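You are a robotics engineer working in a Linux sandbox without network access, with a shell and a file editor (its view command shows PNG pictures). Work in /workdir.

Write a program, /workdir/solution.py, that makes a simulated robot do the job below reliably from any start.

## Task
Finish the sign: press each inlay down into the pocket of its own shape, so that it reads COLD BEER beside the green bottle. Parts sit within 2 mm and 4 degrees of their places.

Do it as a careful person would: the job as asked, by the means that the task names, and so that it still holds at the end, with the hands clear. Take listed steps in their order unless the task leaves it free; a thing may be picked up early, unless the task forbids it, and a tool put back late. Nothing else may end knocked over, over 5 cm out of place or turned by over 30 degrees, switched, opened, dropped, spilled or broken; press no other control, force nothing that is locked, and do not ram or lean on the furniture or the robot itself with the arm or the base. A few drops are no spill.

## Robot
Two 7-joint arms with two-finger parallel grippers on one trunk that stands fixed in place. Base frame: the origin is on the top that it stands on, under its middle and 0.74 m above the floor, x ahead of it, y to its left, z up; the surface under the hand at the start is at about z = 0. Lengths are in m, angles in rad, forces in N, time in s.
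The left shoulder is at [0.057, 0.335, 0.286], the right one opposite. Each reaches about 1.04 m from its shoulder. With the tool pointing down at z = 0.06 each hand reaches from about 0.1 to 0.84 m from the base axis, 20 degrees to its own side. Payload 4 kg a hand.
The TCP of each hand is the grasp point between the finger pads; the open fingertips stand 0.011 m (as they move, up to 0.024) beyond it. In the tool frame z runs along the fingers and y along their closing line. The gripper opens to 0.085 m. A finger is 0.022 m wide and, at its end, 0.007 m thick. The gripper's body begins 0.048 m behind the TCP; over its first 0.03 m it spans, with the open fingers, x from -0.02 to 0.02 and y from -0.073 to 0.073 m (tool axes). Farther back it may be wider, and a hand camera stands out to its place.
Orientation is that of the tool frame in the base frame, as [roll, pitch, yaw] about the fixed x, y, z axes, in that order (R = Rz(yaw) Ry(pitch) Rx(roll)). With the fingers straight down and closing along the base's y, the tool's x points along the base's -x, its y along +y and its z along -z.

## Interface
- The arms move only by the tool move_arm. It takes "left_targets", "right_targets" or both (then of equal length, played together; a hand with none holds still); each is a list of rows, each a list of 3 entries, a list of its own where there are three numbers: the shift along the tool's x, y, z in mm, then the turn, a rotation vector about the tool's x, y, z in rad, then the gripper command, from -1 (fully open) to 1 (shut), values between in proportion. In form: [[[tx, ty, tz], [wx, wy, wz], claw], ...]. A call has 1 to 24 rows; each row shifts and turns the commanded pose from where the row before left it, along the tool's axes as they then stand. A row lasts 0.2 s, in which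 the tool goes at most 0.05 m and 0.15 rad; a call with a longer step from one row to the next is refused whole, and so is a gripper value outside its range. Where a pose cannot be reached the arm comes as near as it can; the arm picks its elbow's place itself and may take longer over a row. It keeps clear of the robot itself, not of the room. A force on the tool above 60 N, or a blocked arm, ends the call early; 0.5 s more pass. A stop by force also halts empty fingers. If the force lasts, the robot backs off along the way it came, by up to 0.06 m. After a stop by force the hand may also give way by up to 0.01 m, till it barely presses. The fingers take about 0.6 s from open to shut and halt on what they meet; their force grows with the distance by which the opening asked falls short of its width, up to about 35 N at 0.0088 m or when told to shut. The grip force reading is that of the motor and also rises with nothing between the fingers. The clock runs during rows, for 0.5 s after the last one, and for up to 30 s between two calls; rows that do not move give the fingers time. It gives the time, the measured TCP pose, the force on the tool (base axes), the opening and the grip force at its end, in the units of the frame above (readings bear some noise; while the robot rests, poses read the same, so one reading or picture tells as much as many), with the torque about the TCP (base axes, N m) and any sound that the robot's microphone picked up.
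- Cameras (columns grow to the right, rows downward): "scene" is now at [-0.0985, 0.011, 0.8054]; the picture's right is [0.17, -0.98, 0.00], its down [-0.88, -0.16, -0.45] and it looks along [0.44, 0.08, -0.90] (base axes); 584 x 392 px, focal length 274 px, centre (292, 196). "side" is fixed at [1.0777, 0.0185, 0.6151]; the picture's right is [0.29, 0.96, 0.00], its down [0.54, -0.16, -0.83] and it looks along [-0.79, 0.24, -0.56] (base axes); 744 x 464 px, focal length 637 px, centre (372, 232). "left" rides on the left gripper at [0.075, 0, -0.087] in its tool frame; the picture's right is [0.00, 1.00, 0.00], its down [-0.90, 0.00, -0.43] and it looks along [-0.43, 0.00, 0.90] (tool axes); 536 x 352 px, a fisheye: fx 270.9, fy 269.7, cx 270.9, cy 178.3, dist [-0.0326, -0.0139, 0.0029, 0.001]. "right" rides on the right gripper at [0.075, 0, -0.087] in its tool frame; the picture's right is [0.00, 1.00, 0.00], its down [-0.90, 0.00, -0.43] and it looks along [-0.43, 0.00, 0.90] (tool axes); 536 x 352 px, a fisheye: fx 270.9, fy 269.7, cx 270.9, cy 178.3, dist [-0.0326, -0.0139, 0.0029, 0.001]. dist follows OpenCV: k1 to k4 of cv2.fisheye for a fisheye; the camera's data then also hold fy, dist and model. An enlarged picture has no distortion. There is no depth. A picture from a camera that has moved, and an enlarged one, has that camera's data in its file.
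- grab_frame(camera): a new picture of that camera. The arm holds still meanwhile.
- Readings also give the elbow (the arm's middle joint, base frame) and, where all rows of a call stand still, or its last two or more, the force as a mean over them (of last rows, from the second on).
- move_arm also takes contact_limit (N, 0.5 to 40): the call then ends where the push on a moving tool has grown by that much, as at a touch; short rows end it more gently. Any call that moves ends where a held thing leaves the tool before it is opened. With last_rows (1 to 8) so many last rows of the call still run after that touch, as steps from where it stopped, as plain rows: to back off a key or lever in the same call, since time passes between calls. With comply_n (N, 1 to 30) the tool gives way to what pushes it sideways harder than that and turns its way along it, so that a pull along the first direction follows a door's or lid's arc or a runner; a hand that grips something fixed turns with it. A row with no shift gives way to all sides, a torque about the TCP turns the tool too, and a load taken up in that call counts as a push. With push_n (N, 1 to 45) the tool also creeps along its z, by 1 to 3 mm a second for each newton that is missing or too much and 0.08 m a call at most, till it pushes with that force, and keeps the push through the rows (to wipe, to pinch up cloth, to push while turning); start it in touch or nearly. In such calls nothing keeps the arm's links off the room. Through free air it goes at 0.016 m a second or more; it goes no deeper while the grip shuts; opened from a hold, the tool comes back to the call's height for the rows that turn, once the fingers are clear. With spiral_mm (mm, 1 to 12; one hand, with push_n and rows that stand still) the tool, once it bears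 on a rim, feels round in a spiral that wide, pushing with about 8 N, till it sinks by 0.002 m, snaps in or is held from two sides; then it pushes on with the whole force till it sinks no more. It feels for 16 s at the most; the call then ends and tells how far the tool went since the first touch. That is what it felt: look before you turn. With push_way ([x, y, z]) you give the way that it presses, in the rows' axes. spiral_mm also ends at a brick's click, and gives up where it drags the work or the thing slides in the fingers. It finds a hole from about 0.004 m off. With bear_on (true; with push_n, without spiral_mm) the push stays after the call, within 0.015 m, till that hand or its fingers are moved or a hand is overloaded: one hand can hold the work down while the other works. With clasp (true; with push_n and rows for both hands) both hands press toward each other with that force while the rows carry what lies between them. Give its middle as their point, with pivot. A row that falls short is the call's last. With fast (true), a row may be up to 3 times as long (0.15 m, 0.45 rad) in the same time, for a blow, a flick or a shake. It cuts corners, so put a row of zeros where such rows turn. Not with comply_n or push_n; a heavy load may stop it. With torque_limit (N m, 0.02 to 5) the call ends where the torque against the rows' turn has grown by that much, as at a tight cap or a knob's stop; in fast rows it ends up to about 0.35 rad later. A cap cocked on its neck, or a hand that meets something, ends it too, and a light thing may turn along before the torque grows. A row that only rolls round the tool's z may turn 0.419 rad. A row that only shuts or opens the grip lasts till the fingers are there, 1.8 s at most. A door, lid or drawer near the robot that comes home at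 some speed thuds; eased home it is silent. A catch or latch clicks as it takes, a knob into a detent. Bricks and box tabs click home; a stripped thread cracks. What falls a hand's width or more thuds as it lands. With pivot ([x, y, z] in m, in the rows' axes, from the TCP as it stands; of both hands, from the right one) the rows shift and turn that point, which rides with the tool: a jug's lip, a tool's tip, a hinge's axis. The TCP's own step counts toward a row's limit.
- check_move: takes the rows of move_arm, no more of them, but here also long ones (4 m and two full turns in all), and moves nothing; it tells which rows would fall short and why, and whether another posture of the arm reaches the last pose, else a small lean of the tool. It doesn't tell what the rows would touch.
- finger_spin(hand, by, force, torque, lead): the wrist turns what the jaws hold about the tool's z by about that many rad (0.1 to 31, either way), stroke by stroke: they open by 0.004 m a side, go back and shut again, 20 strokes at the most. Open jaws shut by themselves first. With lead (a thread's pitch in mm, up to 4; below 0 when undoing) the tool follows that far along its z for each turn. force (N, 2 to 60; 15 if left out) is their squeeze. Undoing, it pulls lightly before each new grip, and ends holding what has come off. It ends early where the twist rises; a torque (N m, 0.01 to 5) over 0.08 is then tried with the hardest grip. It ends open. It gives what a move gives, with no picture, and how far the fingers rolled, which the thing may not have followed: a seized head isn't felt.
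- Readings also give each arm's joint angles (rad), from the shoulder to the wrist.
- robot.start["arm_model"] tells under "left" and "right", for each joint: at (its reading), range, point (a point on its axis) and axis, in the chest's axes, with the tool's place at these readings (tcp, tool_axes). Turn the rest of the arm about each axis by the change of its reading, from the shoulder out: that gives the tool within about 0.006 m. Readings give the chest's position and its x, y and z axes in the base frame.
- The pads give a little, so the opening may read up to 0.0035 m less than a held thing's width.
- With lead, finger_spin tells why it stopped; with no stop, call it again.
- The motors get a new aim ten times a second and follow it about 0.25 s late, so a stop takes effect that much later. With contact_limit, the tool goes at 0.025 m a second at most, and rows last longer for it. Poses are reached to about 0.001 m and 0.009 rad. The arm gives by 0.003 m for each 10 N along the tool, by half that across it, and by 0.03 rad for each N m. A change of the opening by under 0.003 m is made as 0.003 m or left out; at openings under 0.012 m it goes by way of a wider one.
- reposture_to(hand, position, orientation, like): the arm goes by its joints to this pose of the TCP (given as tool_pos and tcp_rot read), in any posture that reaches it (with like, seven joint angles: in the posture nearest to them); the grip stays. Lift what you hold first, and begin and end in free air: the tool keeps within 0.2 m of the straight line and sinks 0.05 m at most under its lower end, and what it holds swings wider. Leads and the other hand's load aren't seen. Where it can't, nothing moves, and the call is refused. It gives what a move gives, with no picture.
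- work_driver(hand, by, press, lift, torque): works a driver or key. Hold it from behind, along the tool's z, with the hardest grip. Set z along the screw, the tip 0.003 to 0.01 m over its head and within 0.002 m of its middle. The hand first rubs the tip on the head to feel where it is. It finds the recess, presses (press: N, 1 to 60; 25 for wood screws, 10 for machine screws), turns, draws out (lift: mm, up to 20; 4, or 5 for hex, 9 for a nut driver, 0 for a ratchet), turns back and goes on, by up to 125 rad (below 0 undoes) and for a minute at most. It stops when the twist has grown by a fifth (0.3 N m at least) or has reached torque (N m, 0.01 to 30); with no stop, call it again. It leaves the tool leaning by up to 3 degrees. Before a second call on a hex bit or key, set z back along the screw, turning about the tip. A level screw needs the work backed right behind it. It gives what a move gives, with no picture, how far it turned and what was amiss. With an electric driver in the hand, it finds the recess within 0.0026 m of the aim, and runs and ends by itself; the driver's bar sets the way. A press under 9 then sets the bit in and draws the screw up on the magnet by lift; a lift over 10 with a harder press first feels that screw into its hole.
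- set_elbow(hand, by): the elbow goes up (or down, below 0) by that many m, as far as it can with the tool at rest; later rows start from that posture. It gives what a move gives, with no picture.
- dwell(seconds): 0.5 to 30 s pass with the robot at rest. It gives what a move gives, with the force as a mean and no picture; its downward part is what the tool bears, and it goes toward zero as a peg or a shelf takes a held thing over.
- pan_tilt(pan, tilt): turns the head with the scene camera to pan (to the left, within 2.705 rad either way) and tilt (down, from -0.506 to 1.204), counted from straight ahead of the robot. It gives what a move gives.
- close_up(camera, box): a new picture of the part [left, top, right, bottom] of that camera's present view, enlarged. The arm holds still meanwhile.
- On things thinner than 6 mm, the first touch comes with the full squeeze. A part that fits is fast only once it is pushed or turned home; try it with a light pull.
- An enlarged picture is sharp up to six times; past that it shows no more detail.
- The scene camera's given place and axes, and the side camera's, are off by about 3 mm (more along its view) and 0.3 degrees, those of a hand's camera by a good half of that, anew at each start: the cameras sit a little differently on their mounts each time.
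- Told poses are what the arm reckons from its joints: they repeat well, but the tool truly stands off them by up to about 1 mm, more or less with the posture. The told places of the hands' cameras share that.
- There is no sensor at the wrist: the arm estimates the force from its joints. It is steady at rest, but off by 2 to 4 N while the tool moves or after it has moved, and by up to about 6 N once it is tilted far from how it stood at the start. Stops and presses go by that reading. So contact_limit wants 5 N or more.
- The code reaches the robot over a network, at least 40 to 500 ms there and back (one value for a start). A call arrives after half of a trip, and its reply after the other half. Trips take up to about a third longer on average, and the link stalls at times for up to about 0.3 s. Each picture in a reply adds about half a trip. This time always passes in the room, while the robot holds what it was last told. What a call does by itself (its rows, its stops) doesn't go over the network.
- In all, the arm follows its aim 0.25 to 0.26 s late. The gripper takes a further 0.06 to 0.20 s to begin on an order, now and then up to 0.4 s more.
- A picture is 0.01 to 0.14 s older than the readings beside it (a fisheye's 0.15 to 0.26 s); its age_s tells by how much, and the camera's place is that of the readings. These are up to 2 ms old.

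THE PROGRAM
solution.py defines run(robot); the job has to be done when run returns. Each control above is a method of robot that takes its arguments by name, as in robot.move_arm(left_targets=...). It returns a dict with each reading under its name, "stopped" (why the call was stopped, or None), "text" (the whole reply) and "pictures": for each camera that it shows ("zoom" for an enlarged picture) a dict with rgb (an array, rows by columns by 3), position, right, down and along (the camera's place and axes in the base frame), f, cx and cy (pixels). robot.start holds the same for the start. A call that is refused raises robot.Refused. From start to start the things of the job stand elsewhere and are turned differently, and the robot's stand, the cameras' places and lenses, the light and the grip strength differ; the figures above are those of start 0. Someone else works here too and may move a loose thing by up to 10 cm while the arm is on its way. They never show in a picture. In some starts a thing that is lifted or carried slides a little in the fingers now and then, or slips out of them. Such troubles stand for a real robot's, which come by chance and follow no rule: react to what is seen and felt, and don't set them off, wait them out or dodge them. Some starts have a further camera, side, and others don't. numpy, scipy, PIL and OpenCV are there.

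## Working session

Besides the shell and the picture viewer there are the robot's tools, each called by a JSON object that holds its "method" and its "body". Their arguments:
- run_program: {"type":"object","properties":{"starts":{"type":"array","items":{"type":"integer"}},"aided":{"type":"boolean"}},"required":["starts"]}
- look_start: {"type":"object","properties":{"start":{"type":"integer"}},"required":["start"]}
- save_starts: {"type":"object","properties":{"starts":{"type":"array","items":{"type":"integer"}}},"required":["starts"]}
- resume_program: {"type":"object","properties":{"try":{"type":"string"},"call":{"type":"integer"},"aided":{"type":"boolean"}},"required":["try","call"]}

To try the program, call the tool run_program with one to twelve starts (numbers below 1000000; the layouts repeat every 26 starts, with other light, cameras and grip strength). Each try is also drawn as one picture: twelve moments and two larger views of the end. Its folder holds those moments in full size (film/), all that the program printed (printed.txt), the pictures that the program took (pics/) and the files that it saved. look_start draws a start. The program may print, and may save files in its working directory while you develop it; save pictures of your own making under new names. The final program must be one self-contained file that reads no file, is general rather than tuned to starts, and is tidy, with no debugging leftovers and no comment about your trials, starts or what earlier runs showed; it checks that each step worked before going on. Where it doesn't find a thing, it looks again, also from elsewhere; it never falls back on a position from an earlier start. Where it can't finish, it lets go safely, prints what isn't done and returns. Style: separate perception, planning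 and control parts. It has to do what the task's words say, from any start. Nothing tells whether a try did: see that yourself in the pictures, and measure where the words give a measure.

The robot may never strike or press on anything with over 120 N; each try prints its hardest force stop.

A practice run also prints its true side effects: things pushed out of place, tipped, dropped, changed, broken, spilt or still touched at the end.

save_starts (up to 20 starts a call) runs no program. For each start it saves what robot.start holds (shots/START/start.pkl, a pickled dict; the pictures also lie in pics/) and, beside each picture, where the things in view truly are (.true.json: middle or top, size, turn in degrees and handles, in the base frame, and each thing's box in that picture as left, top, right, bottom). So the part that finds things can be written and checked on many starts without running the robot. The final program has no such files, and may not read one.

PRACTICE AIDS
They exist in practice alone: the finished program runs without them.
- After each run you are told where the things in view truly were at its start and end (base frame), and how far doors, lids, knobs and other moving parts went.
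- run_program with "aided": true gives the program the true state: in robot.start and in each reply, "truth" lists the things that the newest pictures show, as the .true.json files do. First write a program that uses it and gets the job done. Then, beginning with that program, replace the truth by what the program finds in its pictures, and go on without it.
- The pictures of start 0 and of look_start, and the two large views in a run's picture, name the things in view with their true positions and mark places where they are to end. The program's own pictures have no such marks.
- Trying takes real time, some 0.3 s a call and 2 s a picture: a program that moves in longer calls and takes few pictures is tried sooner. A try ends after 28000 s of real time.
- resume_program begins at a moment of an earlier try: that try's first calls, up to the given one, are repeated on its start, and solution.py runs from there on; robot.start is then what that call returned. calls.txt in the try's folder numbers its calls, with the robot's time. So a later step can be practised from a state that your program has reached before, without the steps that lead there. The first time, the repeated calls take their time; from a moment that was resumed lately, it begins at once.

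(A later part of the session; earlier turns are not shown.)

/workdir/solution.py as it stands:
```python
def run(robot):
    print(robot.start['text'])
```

{"method": "resume_program", "body": {"try": "022_start48", "call": 123}}

```text
start 48: the program ran to its end; ended at 235 s after 0 calls; force stops 0; side effects: sg bottle8 is still touched; picture: runs/024_start48/film.png
truly, at the start (base frame, m): letter-c inlay middle [0.35, 0.172, 0.009], turned -178.0 degrees; letter-o inlay middle [0.095, -0.028, 0.009], turned -34.0 degrees; letter-l inlay middle [0.421, 0.345, 0.009], turned 146.0 degrees; letter-d inlay middle [0.412, -0.07, 0.009], turned -11.0 degrees; letter-b inlay middle [0.306, 0.324, 0.009], turned -27.0 degrees; letter-e inlay middle [0.397, 0.067, 0.009], turned -65.0 degrees; letter-e inlay middle [0.425, 0.179, 0.009], turned -101.0 degrees; letter-r inlay middle [0.307, -0.08, 0.009], turned -133.0 degrees; bottle-shaped inlay middle [0.06, 0.21, 0.009], turned 80.0 degrees; sign board middle [0.235, 0.13, 0.009], turned 90.0 degrees
truly, at the end (base frame, m): letter-c inlay middle [0.199, 0.026, 0.021], turned 90.0 degrees; letter-o inlay middle [0.2, 0.078, 0.021], turned -90.0 degrees; letter-l inlay middle [0.421, 0.345, 0.009], turned 146.0 degrees; letter-d inlay middle [0.199, 0.182, 0.021], turned 90.0 degrees; letter-b inlay middle [0.306, 0.324, 0.009], turned -27.0 degrees; letter-e inlay middle [0.272, 0.13, 0.021], turned 90.0 degrees; letter-e inlay middle [0.271, 0.078, 0.021], turned 90.0 degrees; letter-r inlay middle [0.307, -0.08, 0.009], turned -133.0 degrees; bottle-shaped inlay middle [0.065, 0.213, 0.054], turned 80.0 degrees; sign board middle [0.235, 0.13, 0.009], turned 90.0 degrees
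clock: 234.9
left_tool_pos: [0.1611, 0.6958, 0.2515]
left_tcp_rot: [3.14, -0.002, 0.803]
left_contact_force: [0.3, -1.2, 0.8]
left_moment: [0.18, -0.19, 0.0]
left_finger_gap: 0.0544
left_grasp_force: 0.0
left_joint angles: [-1.895, 0.318, -0.77, 1.766, 0.239, 1.154, 0.251]
left_elbow: [0.0129, 0.4492, 0.687]
right_tool_pos: [0.0722, 0.2119, 0.0761]
right_tcp_rot: [-3.136, -0.001, -0.173]
right_contact_force: [0.1, 0.4, -0.6]
right_moment: [-0.01, 0.2, -0.11]
right_finger_gap: 0.0339
right_grasp_force: 24.0
right_joint angles: [1.836, 0.822, 0.508, 1.485, -0.45, 0.948, -1.372]
right_elbow: [-0.015, -0.0289, 0.5699]
right hand out of reach, approached as far as the arm can: row 1 (row 1: the arm would meet the robot's body; short by 0.026 m and 0.035 rad)
right joints allow a turn about the tool's z of: [0.175, -0.175]
chest position: [-0.0002, 0.0001, 0.2858]
chest axes: [[1.0, 0.0, 0.0], [0.0, 1.0, 0.0], [0.0, 0.0, 1.0]]
head pan, tilt: [0.15, 1.148]
```

```bash
cd /workdir; cp dev/final_v1.py solution.py; sed -n 116,132p runs/022_start48/calls.txt | tr '\n' ';'
```

```text
116 224.2 s check_move;117 228.2 s move_arm;118 228.3 s close_up;119 230.1 s move_arm;120 231.4 s move_arm;121 232.6 s move_arm;122 233.9 s move_arm;123 234.9 s move_arm;124 235.7 s move_arm;125 236.6 s move_arm;126 239.0 s move_arm;127 240.2 s move_arm;128 241.9 s move_arm;129 247.5 s move_arm;130 248.5 s move_arm;131 248.6 s close_up;132 258.1 s check_move;
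```

```bash
cd /workdir; md5sum solution.py dev/main.py
```

```text
cac39ec840ce7cfba21d37aa69c6065d  solution.py
cac39ec840ce7cfba21d37aa69c6065d  dev/main.py
```

{"method": "run_program", "body": {"starts": [39,40,41,42,43,44,45,46,47,49,50,51]}}

```text
start 39: the program ran to its end; ended at 408 s after 206 calls; force stops 0; side effects: none; picture: runs/025_start39/film.png
truly, at the start (base frame, m): letter-c inlay middle [0.414, 0.272, 0.009], turned 24.0 degrees; letter-o inlay middle [0.122, -0.033, 0.009], turned 102.0 degrees; letter-l inlay middle [0.488, 0.246, 0.009], turned 31.0 degrees; letter-d inlay middle [0.332, -0.119, 0.009], turned -162.0 degrees; letter-b inlay middle [0.298, 0.338, 0.009], turned 66.0 degrees; letter-e inlay middle [0.408, 0.047, 0.009], turned -89.0 degrees; letter-e inlay middle [0.454, 0.156, 0.009], turned -161.0 degrees; letter-r inlay middle [0.48, -0.109, 0.009], turned 51.0 degrees; bottle-shaped inlay middle [0.155, 0.132, 0.009], turned 16.0 degrees; sign board middle [0.285, 0.13, 0.009], turned 90.0 degrees
truly, at the end (base frame, m): letter-c inlay middle [0.249, 0.027, 0.021], turned 90.0 degrees; letter-o inlay middle [0.249, 0.079, 0.021], turned 90.0 degrees; letter-l inlay middle [0.249, 0.131, 0.021], turned 90.0 degrees; letter-d inlay middle [0.249, 0.182, 0.021], turned 90.0 degrees; letter-b inlay middle [0.321, 0.027, 0.021], turned 90.0 degrees; letter-e inlay middle [0.321, 0.079, 0.021], turned 90.0 degrees; letter-e inlay middle [0.321, 0.131, 0.021], turned 90.0 degrees; letter-r inlay middle [0.321, 0.182, 0.021], turned 90.0 degrees; bottle-shaped inlay middle [0.285, 0.237, 0.021], turned 90.0 degrees; handle hoop middle [0.185, -0.448, 0.041], turned 0.0 degrees
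the E is not where it was seen
All inlays are in their pockets.

start 40: the program ran to its end; ended at 1945 s after 611 calls; force stops 0; side effects: none; picture: runs/025_start40/film.png
truly, at the start (base frame, m): letter-c inlay middle [0.509, 0.219, 0.009], turned 167.0 degrees; letter-o inlay middle [0.184, -0.113, 0.009], turned -64.0 degrees; letter-l inlay middle [0.501, 0.311, 0.009], turned -42.0 degrees; letter-d inlay middle [0.342, -0.143, 0.009], turned 24.0 degrees; letter-b inlay middle [0.4, 0.331, 0.009], turned 33.0 degrees; letter-e inlay middle [0.457, -0.029, 0.009], turned 61.0 degrees; letter-e inlay middle [0.448, 0.054, 0.009], turned -151.0 degrees; letter-r inlay middle [0.378, -0.067, 0.009], turned 20.0 degrees; bottle-shaped inlay middle [0.249, 0.34, 0.009], turned -131.0 degrees; sign board middle [0.285, 0.13, 0.009], turned 90.0 degrees
truly, at the end (base frame, m): letter-c inlay middle [0.25, 0.025, 0.021], turned 90.0 degrees; letter-o inlay middle [0.25, 0.077, 0.021], turned -90.0 degrees; letter-l inlay middle [0.249, 0.129, 0.021], turned 90.0 degrees; letter-d inlay middle [0.25, 0.182, 0.021], turned 90.0 degrees; letter-b inlay middle [0.321, 0.025, 0.021], turned 90.0 degrees; letter-e inlay middle [0.321, 0.077, 0.021], turned 90.0 degrees; letter-e inlay middle [0.322, 0.129, 0.021], turned 90.0 degrees; letter-r inlay middle [0.321, 0.181, 0.021], turned 89.0 degrees; bottle-shaped inlay middle [0.269, 0.307, 0.022], turned 87.0 degrees; handle hoop middle [0.185, -0.448, 0.041], turned 0.0 degrees
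the left arm did not arrive (stopped in row 3 (left hand): the held thing left the tool; the commanded pose is now the measured one)
the right arm did not arrive (stopped in row 10 (right hand): the held thing left the tool; the commanded pose is now the measured one)
the bottle is not where it was seen
the bottle is not where it was seen
the bottle is not where it was seen
the bottle is not where it was seen
the bottle is not where it was seen
the bottle is not where it was seen
the bottle is not where it was seen
the bottle is not where it was seen
the bottle is not where it was seen
the bottle is not where it was seen
the bottle is not where it was seen
the bottle is not where it was seen
the bottle is not where it was seen
the bottle is not where it was seen
the bottle is not where it was seen
the bottle is not where it was seen
the bottle is not where it was seen
the bottle is not where it was seen
the bottle is not where it was seen
the bottle is not where it was seen
the bottle is not where it was seen
the bottle is not where it was seen
the bottle is not where it was seen
Not done: bottle

start 41: the program ran to its end; ended at 367 s after 197 calls; force stops 0; side effects: none; picture: runs/025_start41/film.png
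truly, at the start (base frame, m): letter-c inlay middle [0.468, 0.225, 0.009], turned -46.0 degrees; letter-o inlay middle [0.212, -0.116, 0.009], turned 3.0 degrees; letter-l inlay middle [0.467, 0.345, 0.009], turned -2.0 degrees; letter-d inlay middle [0.429, -0.127, 0.009], turned -72.0 degrees; letter-b inlay middle [0.368, 0.345, 0.009], turned -159.0 degrees; letter-e inlay middle [0.43, 0.008, 0.009], turned 24.0 degrees; letter-e inlay middle [0.446, 0.079, 0.009], turned 89.0 degrees; letter-r inlay middle [0.31, -0.199, 0.009], turned 123.0 degrees; bottle-shaped inlay middle [0.164, 0.163, 0.009], turned -177.0 degrees; sign board middle [0.285, 0.13, 0.009], turned 90.0 degrees
truly, at the end (base frame, m): letter-c inlay middle [0.25, 0.026, 0.021], turned 90.0 degrees; letter-o inlay middle [0.25, 0.077, 0.021], turned 90.0 degrees; letter-l inlay middle [0.25, 0.129, 0.021], turned 90.0 degrees; letter-d inlay middle [0.25, 0.182, 0.021], turned 90.0 degrees; letter-b inlay middle [0.322, 0.025, 0.021], turned 90.0 degrees; letter-e inlay middle [0.321, 0.078, 0.021], turned 90.0 degrees; letter-e inlay middle [0.322, 0.129, 0.021], turned 90.0 degrees; letter-r inlay middle [0.321, 0.182, 0.021], turned 90.0 degrees; bottle-shaped inlay middle [0.286, 0.236, 0.021], turned 90.0 degrees; handle hoop middle [0.185, -0.448, 0.041], turned 0.0 degrees
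All inlays are in their pockets.

start 42: the program ran to its end; ended at 438 s after 218 calls; force stops 0; side effects: none; picture: runs/025_start42/film.png
truly, at the start (base frame, m): letter-c inlay middle [0.467, 0.312, 0.009], turned 96.0 degrees; letter-o inlay middle [0.154, -0.103, 0.009], turned -54.0 degrees; letter-l inlay middle [0.479, 0.213, 0.009], turned -168.0 degrees; letter-d inlay middle [0.452, -0.127, 0.009], turned -146.0 degrees; letter-b inlay middle [0.381, 0.349, 0.009], turned 161.0 degrees; letter-e inlay middle [0.422, -0.039, 0.009], turned -164.0 degrees; letter-e inlay middle [0.431, 0.033, 0.009], turned 60.0 degrees; letter-r inlay middle [0.366, -0.135, 0.009], turned -125.0 degrees; bottle-shaped inlay middle [0.205, 0.342, 0.009], turned -55.0 degrees; sign board middle [0.285, 0.13, 0.009], turned 90.0 degrees
truly, at the end (base frame, m): letter-c inlay middle [0.25, 0.026, 0.021], turned 90.0 degrees; letter-o inlay middle [0.249, 0.078, 0.021], turned -90.0 degrees; letter-l inlay middle [0.25, 0.13, 0.021], turned 90.0 degrees; letter-d inlay middle [0.249, 0.183, 0.021], turned 90.0 degrees; letter-b inlay middle [0.322, 0.026, 0.021], turned 90.0 degrees; letter-e inlay middle [0.322, 0.131, 0.021], turned 90.0 degrees; letter-e inlay middle [0.321, 0.078, 0.021], turned 90.0 degrees; letter-r inlay middle [0.322, 0.182, 0.021], turned 91.0 degrees; bottle-shaped inlay middle [0.285, 0.237, 0.021], turned 90.0 degrees; handle hoop middle [0.185, -0.448, 0.041], turned 0.0 degrees
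the C is not in the fingers
All inlays are in their pockets.

start 43: the program ran to its end; ended at 379 s after 200 calls; force stops 0; side effects: none; picture: runs/025_start43/film.png
truly, at the start (base frame, m): letter-c inlay middle [0.488, 0.153, 0.009], turned 93.0 degrees; letter-o inlay middle [0.383, -0.106, 0.009], turned 93.0 degrees; letter-l inlay middle [0.432, 0.277, 0.009], turned 57.0 degrees; letter-d inlay middle [0.384, -0.204, 0.009], turned 34.0 degrees; letter-b inlay middle [0.308, 0.332, 0.009], turned -177.0 degrees; letter-e inlay middle [0.45, 0.053, 0.009], turned 119.0 degrees; letter-e inlay middle [0.413, 0.192, 0.009], turned 117.0 degrees; letter-r inlay middle [0.448, -0.039, 0.009], turned -42.0 degrees; bottle-shaped inlay middle [0.113, 0.224, 0.009], turned 85.0 degrees; sign board middle [0.285, 0.13, 0.009], turned 90.0 degrees
truly, at the end (base frame, m): letter-c inlay middle [0.25, 0.025, 0.021], turned 90.0 degrees; letter-o inlay middle [0.249, 0.077, 0.021], turned 90.0 degrees; letter-l inlay middle [0.249, 0.129, 0.021], turned 90.0 degrees; letter-d inlay middle [0.249, 0.181, 0.021], turned 90.0 degrees; letter-b inlay middle [0.321, 0.025, 0.021], turned 90.0 degrees; letter-e inlay middle [0.321, 0.077, 0.021], turned 90.0 degrees; letter-e inlay middle [0.321, 0.129, 0.021], turned 90.0 degrees; letter-r inlay middle [0.322, 0.181, 0.021], turned 90.0 degrees; bottle-shaped inlay middle [0.285, 0.236, 0.021], turned 90.0 degrees; handle hoop middle [0.185, -0.448, 0.041], turned 0.0 degrees
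All inlays are in their pockets.

start 44: the program ran to its end; ended at 477 s after 230 calls; force stops 0; side effects: none; picture: runs/025_start44/film.png
truly, at the start (base frame, m): letter-c inlay middle [0.484, 0.288, 0.009], turned -30.0 degrees; letter-o inlay middle [0.289, -0.15, 0.009], turned -42.0 degrees; letter-l inlay middle [0.401, 0.362, 0.009], turned -67.0 degrees; letter-d inlay middle [0.501, -0.11, 0.009], turned 5.0 degrees; letter-b inlay middle [0.288, 0.357, 0.009], turned -169.0 degrees; letter-e inlay middle [0.411, 0.075, 0.009], turned -166.0 degrees; letter-e inlay middle [0.465, 0.205, 0.009], turned 149.0 degrees; letter-r inlay middle [0.428, -0.025, 0.009], turned 150.0 degrees; bottle-shaped inlay middle [0.152, 0.189, 0.009], turned 165.0 degrees; sign board middle [0.285, 0.13, 0.009], turned 90.0 degrees
truly, at the end (base frame, m): letter-c inlay middle [0.249, 0.027, 0.021], turned 90.0 degrees; letter-o inlay middle [0.249, 0.078, 0.021], turned -89.0 degrees; letter-l inlay middle [0.249, 0.13, 0.021], turned 90.0 degrees; letter-d inlay middle [0.249, 0.182, 0.021], turned 90.0 degrees; letter-b inlay middle [0.321, 0.026, 0.021], turned 90.0 degrees; letter-e inlay middle [0.321, 0.13, 0.021], turned 90.0 degrees; letter-e inlay middle [0.321, 0.078, 0.021], turned 90.0 degrees; letter-r inlay middle [0.321, 0.182, 0.021], turned 90.0 degrees; bottle-shaped inlay middle [0.285, 0.236, 0.021], turned 90.0 degrees; handle hoop middle [0.185, -0.448, 0.041], turned 0.0 degrees
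the right arm did not arrive (stopped in row 7 (right hand): the held thing left the tool; the commanded pose is now the measured one)
the right arm did not arrive (stopped in row 3 (right hand): the held thing left the tool; the commanded pose is now the measured one)
All inlays are in their pockets.

start 45: the program ran to its end; ended at 439 s after 209 calls; force stops 0; side effects: none; picture: runs/025_start45/film.png
truly, at the start (base frame, m): letter-c inlay middle [0.447, 0.209, 0.009], turned -9.0 degrees; letter-o inlay middle [0.237, -0.077, 0.009], turned 130.0 degrees; letter-l inlay middle [0.438, 0.31, 0.009], turned 144.0 degrees; letter-d inlay middle [0.402, -0.139, 0.009], turned 9.0 degrees; letter-b inlay middle [0.287, 0.344, 0.009], turned 157.0 degrees; letter-e inlay middle [0.409, 0.06, 0.009], turned -178.0 degrees; letter-e inlay middle [0.437, 0.134, 0.009], turned 116.0 degrees; letter-r inlay middle [0.42, -0.031, 0.009], turned 53.0 degrees; bottle-shaped inlay middle [0.13, 0.216, 0.009], turned -150.0 degrees; sign board middle [0.285, 0.13, 0.009], turned 90.0 degrees
truly, at the end (base frame, m): letter-c inlay middle [0.249, 0.027, 0.021], turned 90.0 degrees; letter-o inlay middle [0.249, 0.078, 0.021], turned 90.0 degrees; letter-l inlay middle [0.249, 0.13, 0.021], turned 90.0 degrees; letter-d inlay middle [0.249, 0.183, 0.021], turned 90.0 degrees; letter-b inlay middle [0.321, 0.027, 0.021], turned 90.0 degrees; letter-e inlay middle [0.321, 0.078, 0.021], turned 91.0 degrees; letter-e inlay middle [0.321, 0.13, 0.021], turned 90.0 degrees; letter-r inlay middle [0.321, 0.182, 0.021], turned 90.0 degrees; bottle-shaped inlay middle [0.285, 0.237, 0.021], turned 90.0 degrees; handle hoop middle [0.185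, -0.448, 0.041], turned 0.0 degrees
the R is not in the fingers
All inlays are in their pockets.

start 46: the program ran to its end; ended at 817 s after 318 calls; force stops 0; side effects: sg bottle8 on the floor; picture: runs/025_start46/film.png
truly, at the start (base frame, m): letter-c inlay middle [0.412, 0.218, 0.009], turned 13.0 degrees; letter-o inlay middle [0.216, -0.082, 0.009], turned 160.0 degrees; letter-l inlay middle [0.495, 0.268, 0.009], turned -65.0 degrees; letter-d inlay middle [0.416, 0.022, 0.009], turned -151.0 degrees; letter-b inlay middle [0.351, 0.33, 0.009], turned 93.0 degrees; letter-e inlay middle [0.416, 0.117, 0.009], turned 138.0 degrees; letter-e inlay middle [0.497, 0.141, 0.009], turned 46.0 degrees; letter-r inlay middle [0.365, -0.071, 0.009], turned 54.0 degrees; bottle-shaped inlay middle [0.234, 0.327, 0.009], turned 92.0 degrees; sign board middle [0.285, 0.13, 0.009], turned 90.0 degrees
truly, at the end (base frame, m): letter-c inlay middle [0.25, 0.026, 0.021], turned 90.0 degrees; letter-o inlay middle [0.249, 0.078, 0.021], turned 90.0 degrees; letter-l inlay middle [0.249, 0.13, 0.021], turned 90.0 degrees; letter-d inlay middle [0.25, 0.181, 0.021], turned 90.0 degrees; letter-b inlay middle [0.322, 0.025, 0.021], turned 90.0 degrees; letter-e inlay middle [0.322, 0.077, 0.021], turned 90.0 degrees; letter-e inlay middle [0.322, 0.129, 0.021], turned 90.0 degrees; letter-r inlay middle [0.322, 0.182, 0.021], turned 90.0 degrees; bottle-shaped inlay middle [0.388, 0.499, -0.723], turned 33.0 degrees; handle hoop middle [0.185, -0.448, 0.041], turned 0.0 degrees
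the right arm did not arrive (stopped in row 3 (right hand): the held thing left the tool; the commanded pose is now the measured one)
Not done: bottle

start 47: the program ran to its end; ended at 484 s after 236 calls; force stops 0; side effects: none; picture: runs/025_start47/film.png
truly, at the start (base frame, m): letter-c inlay middle [0.516, 0.155, 0.009], turned 61.0 degrees; letter-o inlay middle [0.216, -0.196, 0.009], turned -171.0 degrees; letter-l inlay middle [0.506, 0.289, 0.009], turned 0.0 degrees; letter-d inlay middle [0.416, 0.067, 0.009], turned -97.0 degrees; letter-b inlay middle [0.413, 0.219, 0.009], turned 142.0 degrees; letter-e inlay middle [0.475, 0.002, 0.009], turned 10.0 degrees; letter-e inlay middle [0.439, 0.129, 0.009], turned 103.0 degrees; letter-r inlay middle [0.269, -0.1, 0.009], turned 178.0 degrees; bottle-shaped inlay middle [0.279, 0.329, 0.009], turned -85.0 degrees; sign board middle [0.285, 0.13, 0.009], turned 90.0 degrees
truly, at the end (base frame, m): letter-c inlay middle [0.249, 0.027, 0.021], turned 90.0 degrees; letter-o inlay middle [0.249, 0.079, 0.021], turned -89.0 degrees; letter-l inlay middle [0.249, 0.131, 0.021], turned 90.0 degrees; letter-d inlay middle [0.249, 0.183, 0.021], turned 90.0 degrees; letter-b inlay middle [0.321, 0.026, 0.021], turned 90.0 degrees; letter-e inlay middle [0.32, 0.131, 0.021], turned 90.0 degrees; letter-e inlay middle [0.321, 0.078, 0.021], turned 90.0 degrees; letter-r inlay middle [0.321, 0.182, 0.021], turned 89.0 degrees; bottle-shaped inlay middle [0.285, 0.237, 0.021], turned 90.0 degrees; handle hoop middle [0.185, -0.448, 0.041], turned 0.0 degrees
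the B is not in the fingers
the left arm did not arrive (stopped in row 6 (left hand): the held thing left the tool; the commanded pose is now the measured one)
All inlays are in their pockets.

start 49: the program ran to its end; ended at 376 s after 208 calls; force stops 0; side effects: none; picture: runs/025_start49/film.png
truly, at the start (base frame, m): letter-c inlay middle [0.5, 0.21, 0.009], turned 103.0 degrees; letter-o inlay middle [0.16, -0.166, 0.009], turned -92.0 degrees; letter-l inlay middle [0.46, 0.3, 0.009], turned -49.0 degrees; letter-d inlay middle [0.402, -0.171, 0.009], turned -66.0 degrees; letter-b inlay middle [0.353, 0.323, 0.009], turned -152.0 degrees; letter-e inlay middle [0.44, 0.04, 0.009], turned 52.0 degrees; letter-e inlay middle [0.431, 0.139, 0.009], turned -179.0 degrees; letter-r inlay middle [0.154, -0.027, 0.009], turned -180.0 degrees; bottle-shaped inlay middle [0.214, 0.318, 0.009], turned 91.0 degrees; sign board middle [0.285, 0.13, 0.009], turned 90.0 degrees
truly, at the end (base frame, m): letter-c inlay middle [0.249, 0.026, 0.021], turned 90.0 degrees; letter-o inlay middle [0.249, 0.078, 0.021], turned 89.0 degrees; letter-l inlay middle [0.249, 0.13, 0.021], turned 90.0 degrees; letter-d inlay middle [0.249, 0.182, 0.021], turned 90.0 degrees; letter-b inlay middle [0.321, 0.026, 0.021], turned 90.0 degrees; letter-e inlay middle [0.321, 0.078, 0.021], turned 90.0 degrees; letter-e inlay middle [0.321, 0.13, 0.021], turned 90.0 degrees; letter-r inlay middle [0.321, 0.182, 0.021], turned 90.0 degrees; bottle-shaped inlay middle [0.285, 0.236, 0.021], turned 90.0 degrees; handle hoop middle [0.185, -0.448, 0.041], turned 0.0 degrees
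All inlays are in their pockets.

start 50: the program ran to its end; ended at 412 s after 222 calls; force stops 0; side effects: none; picture: runs/025_start50/film.png
truly, at the start (base frame, m): letter-c inlay middle [0.488, 0.22, 0.009], turned -78.0 degrees; letter-o inlay middle [0.217, -0.164, 0.009], turned -127.0 degrees; letter-l inlay middle [0.411, 0.346, 0.009], turned -2.0 degrees; letter-d inlay middle [0.455, -0.169, 0.009], turned 43.0 degrees; letter-b inlay middle [0.347, 0.335, 0.009], turned -158.0 degrees; letter-e inlay middle [0.412, 0.022, 0.009], turned -125.0 degrees; letter-e inlay middle [0.479, 0.116, 0.009], turned 108.0 degrees; letter-r inlay middle [0.427, -0.079, 0.009], turned 45.0 degrees; bottle-shaped inlay middle [0.219, 0.316, 0.009], turned -91.0 degrees; sign board middle [0.285, 0.13, 0.009], turned 90.0 degrees
truly, at the end (base frame, m): letter-c inlay middle [0.248, 0.026, 0.021], turned 90.0 degrees; letter-o inlay middle [0.248, 0.078, 0.021], turned -90.0 degrees; letter-l inlay middle [0.249, 0.13, 0.021], turned 90.0 degrees; letter-d inlay middle [0.249, 0.182, 0.021], turned 90.0 degrees; letter-b inlay middle [0.32, 0.026, 0.021], turned 90.0 degrees; letter-e inlay middle [0.321, 0.078, 0.021], turned 90.0 degrees; letter-e inlay middle [0.32, 0.13, 0.021], turned 90.0 degrees; letter-r inlay middle [0.321, 0.182, 0.021], turned 90.0 degrees; bottle-shaped inlay middle [0.285, 0.236, 0.021], turned 90.0 degrees; handle hoop middle [0.185, -0.448, 0.041], turned 0.0 degrees
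the L is not in the fingers
All inlays are in their pockets.

start 51: the program ran to its end; ended at 440 s after 217 calls; force stops 0; side effects: none; picture: runs/025_start51/film.png
truly, at the start (base frame, m): letter-c inlay middle [0.462, 0.19, 0.009], turned 74.0 degrees; letter-o inlay middle [0.106, 0.12, 0.009], turned 18.0 degrees; letter-l inlay middle [0.422, 0.366, 0.009], turned 146.0 degrees; letter-d inlay middle [0.453, -0.106, 0.009], turned 51.0 degrees; letter-b inlay middle [0.445, 0.267, 0.009], turned -8.0 degrees; letter-e inlay middle [0.475, 0.045, 0.009], turned 116.0 degrees; letter-e inlay middle [0.45, 0.119, 0.009], turned 170.0 degrees; letter-r inlay middle [0.331, -0.087, 0.009], turned -75.0 degrees; bottle-shaped inlay middle [0.262, 0.307, 0.009], turned -93.0 degrees; sign board middle [0.285, 0.13, 0.009], turned 90.0 degrees
truly, at the end (base frame, m): letter-c inlay middle [0.249, 0.025, 0.021], turned 90.0 degrees; letter-o inlay middle [0.25, 0.077, 0.021], turned 90.0 degrees; letter-l inlay middle [0.25, 0.129, 0.021], turned 90.0 degrees; letter-d inlay middle [0.25, 0.182, 0.021], turned 90.0 degrees; letter-b inlay middle [0.321, 0.025, 0.021], turned 90.0 degrees; letter-e inlay middle [0.322, 0.13, 0.021], turned 90.0 degrees; letter-e inlay middle [0.322, 0.078, 0.021], turned 90.0 degrees; letter-r inlay middle [0.322, 0.182, 0.021], turned 90.0 degrees; bottle-shaped inlay middle [0.286, 0.236, 0.021], turned 90.0 degrees; handle hoop middle [0.185, -0.448, 0.041], turned 0.0 degrees
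the B is not where it was seen
All inlays are in their pockets.
```

```bash
cd /workdir && md5sum solution.py dev/main.py dev/final_v1.py && ls runs | tail -15 && cat dev/main.py | sed -n 1,420p
```

```text
cac39ec840ce7cfba21d37aa69c6065d  solution.py
cac39ec840ce7cfba21d37aa69c6065d  dev/main.py
cac39ec840ce7cfba21d37aa69c6065d  dev/final_v1.py
022_start74
023_start152
024_start48
025_start39
025_start40
025_start41
025_start42
025_start43
025_start44
025_start45
025_start46
025_start47
025_start49
025_start50
025_start51
"""Finishes the COLD BEER sign: finds each inlay, carries it over and presses it into its pocket.

Poses are 4 x 4 matrices in the base frame, lengths are in m and angles in rad. The frame of an
inlay, of a pocket and of the board lies in the middle of its top face, with y up the lettering.
"""
from collections import namedtuple
from itertools import product

import cv2
import numpy as np
from numpy.linalg import inv, norm
from scipy import fft
from scipy.ndimage import map_coordinates
from scipy.optimize import least_squares
from scipy.spatial.transform import Rotation

MM = 0.001


class Setback(Exception):
    """A step did not have the result that it should have."""


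# ======================================== Geometry ========================================

def frame(position=(0, 0, 0), turn=(0, 0, 0)):
    pose = np.eye(4)
    pose[:3, :3] = Rotation.from_rotvec(turn).as_matrix()
    pose[:3, 3] = position
    return pose


def flat(x=0.0, y=0.0, z=0.0, yaw=0.0):
    cos, sin = np.cos(yaw), np.sin(yaw)
    return np.array([[cos, -sin, 0, x], [sin, cos, 0, y], [0, 0, 1, z], [0, 0, 0, 1]])


def raised(pose, height):
    return flat(z=height) @ pose


def apply(pose, points):
    return np.asarray(points) @ pose[:3, :3].T + pose[:3, 3]


def twist(pose):
    return np.r_[pose[:3, 3], Rotation.from_matrix(pose[:3, :3]).as_rotvec()]


def near(pose, other, distance, angle):
    offset = twist(inv(pose) @ other)
    return norm(offset[:3]) < distance and norm(offset[3:]) < angle


def yaw_of(pose):
    return np.arctan2(pose[1, 0] - pose[0, 1], pose[0, 0] + pose[1, 1])


def tilt_of(pose):
    return np.arccos(min(pose[2, 2], 1.0))


def level(pose):
    return flat(*pose[:3, 3], yaw_of(pose))


def leans(*angles):
    """No turn, and then a lean by each angle toward eight sides."""
    ways = np.arange(8) * np.pi / 4
    return [np.eye(4)] + [frame(turn=(angle * np.cos(way), angle * np.sin(way), 0)) for angle in angles for way in ways]


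def with_z(points, z):
    return np.c_[points, np.broadcast_to(z, len(points))]


def square(centre, half):
    """Nine points that span a level square, or a rectangle if half is a pair."""
    return centre + with_z(np.array(list(product((-1, 0, 1), repeat=2))) * half, 0)


def sample_rings(rings):
    """Points 1 mm apart on closed polygons, without the corners, and their outward normals."""
    points, normals = [], []
    for ring in rings:
        for a, b in zip(ring, np.roll(ring, -1, axis=0)):
            length = norm(b - a)
            along = (b - a) / length
            count = max(0, int(length / MM - 1.4))
            points += [(a + b) / 2 + (i - (count - 1) / 2) * MM * along for i in range(count)]
            normals += [(along[1], -along[0])] * count
    return np.array(points), np.array(normals)


# ======================================== The parts ========================================

THICKNESS = 18 * MM
SEATED_TOP = 12 * MM
POCKET_FLOOR = 5 * MM
LEAD_IN = 0.5 * MM

# Outer ring first, then the holes; in mm from the lower left corner.
OUTLINES = {
    "C": [[(9, 0), (29, 0), (38, 9), (38, 17), (27, 17), (27, 14), (24, 11), (14, 11), (11, 14), (11, 34),
           (14, 37), (24, 37), (27, 34), (27, 31), (38, 31), (38, 39), (29, 48), (9, 48), (0, 39), (0, 9)]],
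    "O": [[(9, 0), (29, 0), (38, 9), (38, 39), (29, 48), (9, 48), (0, 39), (0, 9)],
          [(14, 11), (11, 14), (11, 34), (14, 37), (24, 37), (27, 34), (27, 14), (24, 11)]],
    "L": [[(0, 0), (38, 0), (38, 12), (12, 12), (12, 48), (0, 48)]],
    "D": [[(0, 0), (27, 0), (38, 11), (38, 37), (27, 48), (0, 48)],
          [(11, 11), (11, 37), (23, 37), (27, 33), (27, 15), (23, 11)]],
    "B": [[(0, 0), (31, 0), (38, 7), (38, 18), (32, 24), (38, 30), (38, 41), (31, 48), (0, 48)],
          [(11, 10), (11, 19), (26, 19), (26, 10)], [(11, 29), (11, 38), (26, 38), (26, 29)]],
    "E": [[(0, 0), (38, 0), (38, 10.5), (11, 10.5), (11, 19), (31, 19), (31, 29), (11, 29), (11, 37.5),
           (38, 37.5), (38, 48), (0, 48)]],
    "R": [[(0, 0), (11, 0), (11, 18), (18, 18), (26, 0), (38, 0), (29.5, 20.5), (38, 30), (38, 41), (31, 48),
           (0, 48)], [(11, 28), (11, 38), (26, 38), (26, 28)]],
    "bottle": [[(3, 0), (31, 0), (34, 3), (34, 66), (24, 86), (23, 110), (24.5, 113), (24.5, 120),
                (9.5, 120), (9.5, 113), (11, 110), (10, 86), (0, 66), (0, 3)]],
}
BEVELLED = ("C", "O", "L", "D", "E")

# Where flat sides face each other, best first: middle (x, y), closing axis and width, in mm.
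HOLDS = {
    "C": [(19, 24, "y", 48), (19, 24, "x", 38)],
    "O": [(19, 24, "y", 48), (19, 24, "x", 38)],
    "L": [(8, 24, "y", 48), (19, 8, "x", 38), (6, 28, "x", 12)],
    "D": [(16, 24, "y", 48), (19, 24, "x", 38)],
    "B": [(17, 24, "y", 48), (19, 24, "x", 38)],
    "E": [(19, 24, "y", 48), (19, 8, "x", 38), (19, 40, "x", 38)],
    "R": [(19, 24, "y", 48), (19, 33, "x", 38)],
    "bottle": [(17, 52, "x", 34), (17, 22, "x", 34), (17, 99, "x", 12.5)],
}


class Shape:
    """A flat part: an outline, THICKNESS deep."""
    CELL = 0.25 * MM

    def __init__(self, name, outline):
        self.name = name
        self.half = np.max(outline[0], axis=0) * MM / 2
        rings = [np.array(ring) * MM - self.half for ring in outline]
        self.points, self.normals = sample_rings(rings)
        self.rim_points, self.rim_normals = sample_rings(rings[:1])
        self.bevel = 0.5 * MM if name in BEVELLED else 0.0
        self.green = name == "bottle"
        self.tint = np.float32([-1, 1, 0] if self.green else [0, 0.4, 0.6])
        self.origin = -self.half - 30 * MM
        mask = np.zeros(np.int32(-2 * self.origin[::-1] / self.CELL) + 1, np.uint8)
        cv2.fillPoly(mask, [np.int32(np.round((ring - self.origin) / self.CELL * 16)) for ring in rings], 1, shift=4)
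        outside, inside = (cv2.distanceTransform(part, cv2.DIST_L2, 5) for part in (1 - mask, mask))
        self.field = (outside - inside) * self.CELL
        self.face = with_z(np.argwhere(self.field[::8, ::8].T < -1.5 * MM) * 8 * self.CELL + self.origin, 0)

    def distance(self, points):
        """Signed distance from the outline, seen from above."""
        cell = (points[..., :2] - self.origin) / self.CELL
        return map_coordinates(self.field, [cell[..., 1], cell[..., 0]], order=1, mode="nearest")

    def box(self, margin=0.0):
        return np.vstack([square([0, 0, z], self.half + margin) for z in (0, -THICKNESS)])

    def hides(self, eye, points, margin):
        share = (np.linspace(-THICKNESS, 0, 7)[:, None] - points[:, 2]) / (eye[2] - points[:, 2])
        on_ray = points + share[..., None] * (eye - points)
        return ((self.distance(on_ray) < margin) & (share > 0)).any(axis=0)

    def facing(self, eye):
        """How much of its side shows at each point of the outline, for each m of thickness."""
        return np.sum((eye[:2] - self.points) * self.normals, axis=1) / eye[2]

    def round_bevel(self, angle):
        """The outline, and its depth under the face, where the bevel has turned that far from the side."""
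        return self.points - self.normals * self.bevel * (1 - np.cos(angle))[:, None], self.bevel * (1 - np.sin(angle))

    def edges(self, eye):
        """The outline of the top face, except where it can't be told from the foot of its side."""
        facing = self.facing(eye)
        points, depth = self.round_bevel(np.arctan(np.where(facing > 0, 1.0, -facing)))
        distinct = abs(facing - 0.06) > 0.06
        return with_z(points, -depth)[distinct], with_z(self.normals, 0)[distinct]

    def edges_and_foot(self, eye):
        facing = self.facing(eye)
        points, depth = self.round_bevel(np.arctan(facing))
        foot = with_z(points, depth + 0.6 * self.bevel + 0.3 * MM - THICKNESS)
        shown = (facing > 0.2) & ~self.hides(eye, foot, -0.3 * MM)
        top, normals = self.edges(eye)
        return np.vstack([top, foot[shown]]), np.vstack([normals, with_z(self.normals, 0)[shown]])

    def pocket_edges(self, eye):
        """Where the light floor of this shape's pocket ends: at a wall's foot, or behind the near rim."""
        facing = np.sum((self.rim_points - eye[:2]) * self.rim_normals, axis=1) / eye[2]
        foot = facing > -0.095
        points = self.rim_points + self.rim_normals * np.where(foot, -0.07 * MM, LEAD_IN)[:, None]
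        return with_z(points, np.where(foot, -POCKET_FLOOR, -0.2 * MM)), with_z(self.rim_normals, 0)


Part = namedtuple("Part", "shape pose")

SHAPES = {name: Shape(name, outline) for name, outline in OUTLINES.items()}
BOARD = Shape("board", [[(0, 0), (284, 0), (284, 158), (0, 158)]])
BRACKET = Shape("bracket", [[(0, 0), (46, 0), (46, 46), (0, 46)]])
BRACKETS = [Part(BRACKET, flat(x * MM, y * MM, -10 * MM)) for x, y in product((-134, 134), (-71, 71))]
POCKETS = [Part(SHAPES[name], flat(x * MM, y * MM)) for name, x, y in [
    ("C", -104, 36), ("O", -52, 36), ("L", 0, 36), ("D", 52, 36),
    ("B", -104, -36), ("E", -52, -36), ("E", 0, -36), ("R", 52, -36), ("bottle", 106, 0)]]
POCKET_TINT = np.float32([0, 1, 0])


class World:
    """What is known of the board and the inlays.

    A pocket is pressed once an inlay was put into it, and filled while that inlay is seen to be there.
    """

    def __init__(self):
        self.board = None
        self.loose = []
        self.pressed, self.filled = set(), set()

    def pocket(self, index):
        return self.board @ POCKETS[index].pose

    def seat(self, index):
        return raised(self.pocket(index), SEATED_TOP)

    def open_pockets(self):
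        return [index for index in range(len(POCKETS)) if index not in self.filled]

    def seated(self):
        return [Part(POCKETS[index].shape, self.seat(index)) for index in self.filled]

    def fixed(self):
        brackets = [Part(shape, self.board @ pose) for shape, pose in BRACKETS]
        return [Part(BOARD, self.board)] + brackets + self.seated()

    def lack(self, shape):
        """How many more open pockets than known loose inlays there are of a shape."""
        wanted = sum(POCKETS[index].shape is shape for index in self.open_pockets())
        return wanted - sum(inlay.shape is shape for inlay in self.loose)

    def missing(self):
        return [shape for shape in SHAPES.values() if self.lack(shape) > 0]

    def crowded(self, inlay):
        """Whether a loose inlay may lie on the board or on another one."""
        outline = apply(inlay.pose, with_z(inlay.shape.rim_points, 0))
        others = [part for part in self.loose + self.fixed() if part is not inlay]
        return any(shape.distance(apply(inv(pose), outline)).min() < 3 * MM for shape, pose in others)

    def buried(self, index):
        """Whether a loose inlay lies on the one in that pocket and may hide it."""
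        seat = self.seat(index)[:3, 3]
        return any(pose[2, 3] > seat[2] and norm(pose[:2, 3] - seat[:2]) < norm(shape.half) + 25 * MM
                   for shape, pose in self.loose)

    def forget(self, place, radius=20 * MM):
        self.loose = [inlay for inlay in self.loose if norm(inlay.pose[:2, 3] - place[:2, 3]) > radius]

    def note(self, inlay):
        self.forget(inlay.pose)
        self.loose.append(inlay)


# ======================================== The hand ========================================

FINGERS_DOWN = np.diag([-1.0, 1.0, -1.0, 1.0])
WRIST = flat(z=-0.3095)
CAMERA_MOUNT = frame((0.075, 0, -0.087), (0, -0.4451, 0)) @ flat(yaw=np.pi / 2)
FULL_GAP = 85 * MM
PAD_HALF_WIDTH = 11 * MM
FINGER_THICKNESS = 7.5 * MM


def fingertip(gap):
    """How far the fingertips stand beyond the TCP; they swing on links as they shut."""
    link, pivot = 57.15 * MM, 5 * MM
    return 11 * MM + np.sqrt(link ** 2 - (gap / 2 - pivot) ** 2) - np.sqrt(link ** 2 - (FULL_GAP / 2 - pivot) ** 2)


# ======================================== Perception ========================================

Fit = namedtuple("Fit", "pose support")
FLAT_SPREAD = [5 * MM, 5 * MM, 2 * MM, 0.01, 0.01, 0.1]
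LOOSE_SPREAD = [5 * MM, 5 * MM, 10 * MM, 0.1, 0.1, 0.1]


def camera_pose(data):
    pose = frame(data["position"])
    pose[:3, :3] = Rotation.from_matrix(np.c_[data["right"], data["down"], data["along"]]).as_matrix()
    return pose


class View:
    """What a camera at a pose can see; a hand's camera has the fingers in its way."""

    def __init__(self, lens, pose, tool=None, gap=0.0):
        self.lens, self.pose, self.tool, self.gap = lens, pose, tool, gap
        self.eye = pose[:3, 3]
        self.size = np.array(lens["rgb"].shape[1::-1])

    def pixels(self, points):
        lens = self.lens
        x, y, z = np.moveaxis(apply(inv(self.pose), points), -1, 0)
        if lens.get("model") == "fisheye":
            radius = np.maximum(np.hypot(x, y), 1e-9)
            angle = np.arctan2(radius, z)
            scale = angle * np.polyval(np.r_[lens["dist"][::-1], 1], angle ** 2) / radius
        else:
            scale = 1 / np.maximum(z, 1e-3)
        column, row = lens["cx"] + lens["f"] * x * scale, lens["cy"] + lens.get("fy", lens["f"]) * y * scale
        return np.stack([column, row], axis=-1) - 0.5

    def inside(self, pixels, margin):
        return ((pixels > margin) & (pixels < self.size - 1 - margin)).all(axis=-1)

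    def box_round(self, points):
        pixels = self.pixels(points)
        low = np.clip(np.floor(pixels.min(axis=0)), 0, self.size - 20)
        high = np.clip(np.ceil(pixels.max(axis=0)), low + 20, self.size)
        return [int(value) for value in (*low, *high)]

    def sees(self, points, blockers=(), margin=0.0):
        seen = self.inside(self.pixels(points), 4)
        for shape, pose in blockers:
            seen &= ~shape.hides(apply(inv(pose), self.eye), apply(inv(pose), points), 1.5 * MM + margin)
        return seen if self.tool is None else seen & ~self.behind_hand(points)

    def behind_hand(self, points):
        eye, points = apply(inv(self.tool), self.eye), apply(inv(self.tool), points)
        x, y, z = np.moveaxis(points + np.linspace(0, 0.8, 33)[:, None, None] * (eye - points), -1, 0)
        outward, back = abs(y) - self.gap / 2, fingertip(self.gap) - z
        thickness = 9 * MM + 0.8 * np.maximum(back - 10 * MM, 0)
        finger = (abs(x) < 12.5 * MM) & (back > -MM) & (outward > -MM) & (outward < thickness)
        body = (abs(x) < 22 * MM) & (abs(y) < 75 * MM) & np.where(outward > -2 * MM, back > 45 * MM, z < -56 * MM)
        return (finger | body).any(axis=0)

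    def at_height(self, pose, z):
        """The pose moved along the line of sight to that height."""
        ray = pose[:3, 3] - self.eye
        return flat(*(ray * (z - pose[2, 3]) / ray[2])) @ pose


class Picture(View):
    """A view with its pixels; the correction is the error of the camera's told pose."""

    def __init__(self, data, correction, tool=None, gap=0.0):
        self.told = camera_pose(data)
        self.rgb = cv2.GaussianBlur(np.float32(data["rgb"]), (0, 0), 0.7)
        super().__init__(data, self.told @ correction, tool, gap)

    def colours(self, points):
        pixels = np.float32(self.pixels(points))[None]
        return cv2.remap(self.rgb, pixels, None, cv2.INTER_LINEAR, borderMode=cv2.BORDER_REPLICATE)[0] + 1

    def slopes(self, tint, places):
        """Which way the picture brightens at a grid of places, as complex numbers of size up to 1."""
        pixels = np.float32(self.pixels(places))
        spacing = np.median(norm(np.diff(pixels, axis=1), axis=-1))
        image = cv2.GaussianBlur(self.rgb @ tint, (0, 0), spacing / 2)
        dy, dx = np.gradient(cv2.remap(image, pixels, None, cv2.INTER_LINEAR, borderMode=cv2.BORDER_REPLICATE))
        return np.complex64((dx + 1j * dy) / np.sqrt(dx ** 2 + dy ** 2 + 16) * self.inside(pixels, 1))

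    def steps(self, tint, points, normals, reach):
        """For each edge point, the strongest bright-to-dark step within reach pixels across the edge."""
        start = self.pixels(points)
        along = self.pixels(points + np.cross([0, 0, 1], normals) * 1e-4) - start
        along /= norm(along, axis=1)[:, None]
        across = along[:, ::-1] * [1, -1]
        across *= np.sign(np.sum((self.pixels(points + normals * 1e-4) - start) * across, axis=1))[:, None]
        offsets = np.arange(-reach - 1, reach + 1.01, 0.5)
        at = start[:, None, None] + offsets[:, None, None] * across[:, None, None]
        at = at + np.arange(-2, 3)[:, None] * along[:, None, None]
        profile = map_coordinates(self.rgb @ tint, [at[..., 1], at[..., 0]], order=1, mode="nearest").mean(axis=2)
        fall = profile[:, :-2] - profile[:, 2:]
        best = np.clip(fall.argmax(axis=1), 1, fall.shape[1] - 2)
        before, peak, after = (fall[np.arange(len(points)), best + i] for i in (-1, 0, 1))
        fine = np.clip((before - after) / np.minimum(before - 2 * peak + after, -1e-9), -2, 2) / 4
        clear = (peak > 1.5) & (peak >= before) & (peak >= after)
        return start + (offsets[best + 1] + fine)[:, None] * across, across, clear


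def fit_edges(picture, edges, tint, guess, spread, reach, blockers=()):
    """Moves a model from the guess till its edges lie on those in the picture.

    spread is how far each of the six coordinates is expected to be off, reach how far an edge may be.
    The support is the share of the visible model edges that the picture bears out.
    """
    pose, prior = guess, np.diag(1 / np.array(spread, float) ** 2)
    nudges = [frame(nudge[:3], nudge[3:]) for nudge in np.eye(6) * 1e-6]
    for reach in np.geomspace(reach, 0.3 * MM, 5):
        local, normals = edges(apply(inv(pose), picture.eye))
        seen = picture.sees(apply(pose, local), blockers, reach)
        if seen.sum() < 25:
            return Fit(pose, 0.0)
        local, normals = local[seen], normals[seen] @ pose[:3, :3].T
        pixel = np.median(apply(inv(picture.pose) @ pose, local)[:, 2]) / picture.lens["f"]
        found, across, clear = picture.steps(tint, apply(pose, local), normals, max(2, np.ceil(reach / pixel)))

        def misses(trial):
            return np.sum((picture.pixels(apply(trial, local)) - found) * across, axis=1) * pixel

        for tolerance in (0.6 * reach, 0.3 * reach, 0.2 * reach):
            miss = misses(pose)
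            slope = np.array([misses(pose @ nudge) - miss for nudge in nudges]) / 1e-6
            weight = clear / ((1 + (miss / max(tolerance, pixel / 2)) ** 2) * max(0.25 * MM, reach / 2, pixel)) ** 2
            pull = slope @ (weight * miss) + prior @ twist(inv(guess) @ pose)
            step = -np.linalg.solve(slope * weight @ slope.T + prior, pull)
            pose = pose @ frame(step[:3], step[3:])
    return Fit(pose, np.mean(clear & (abs(misses(pose)) < max(0.35 * MM, pixel))))


def match_outline(slopes, points, normals, warp):
    """For each cell of a slope map, how well an outline that is bright inside lies there, and at what yaw.

    warp is the 2 x 2 matrix that takes the outline's plane to the map.
    """
    radius = int(norm(points, axis=1).max() * norm(warp, 2)) + 1
    size = [fft.next_fast_len(length + radius) for length in slopes.shape]
```

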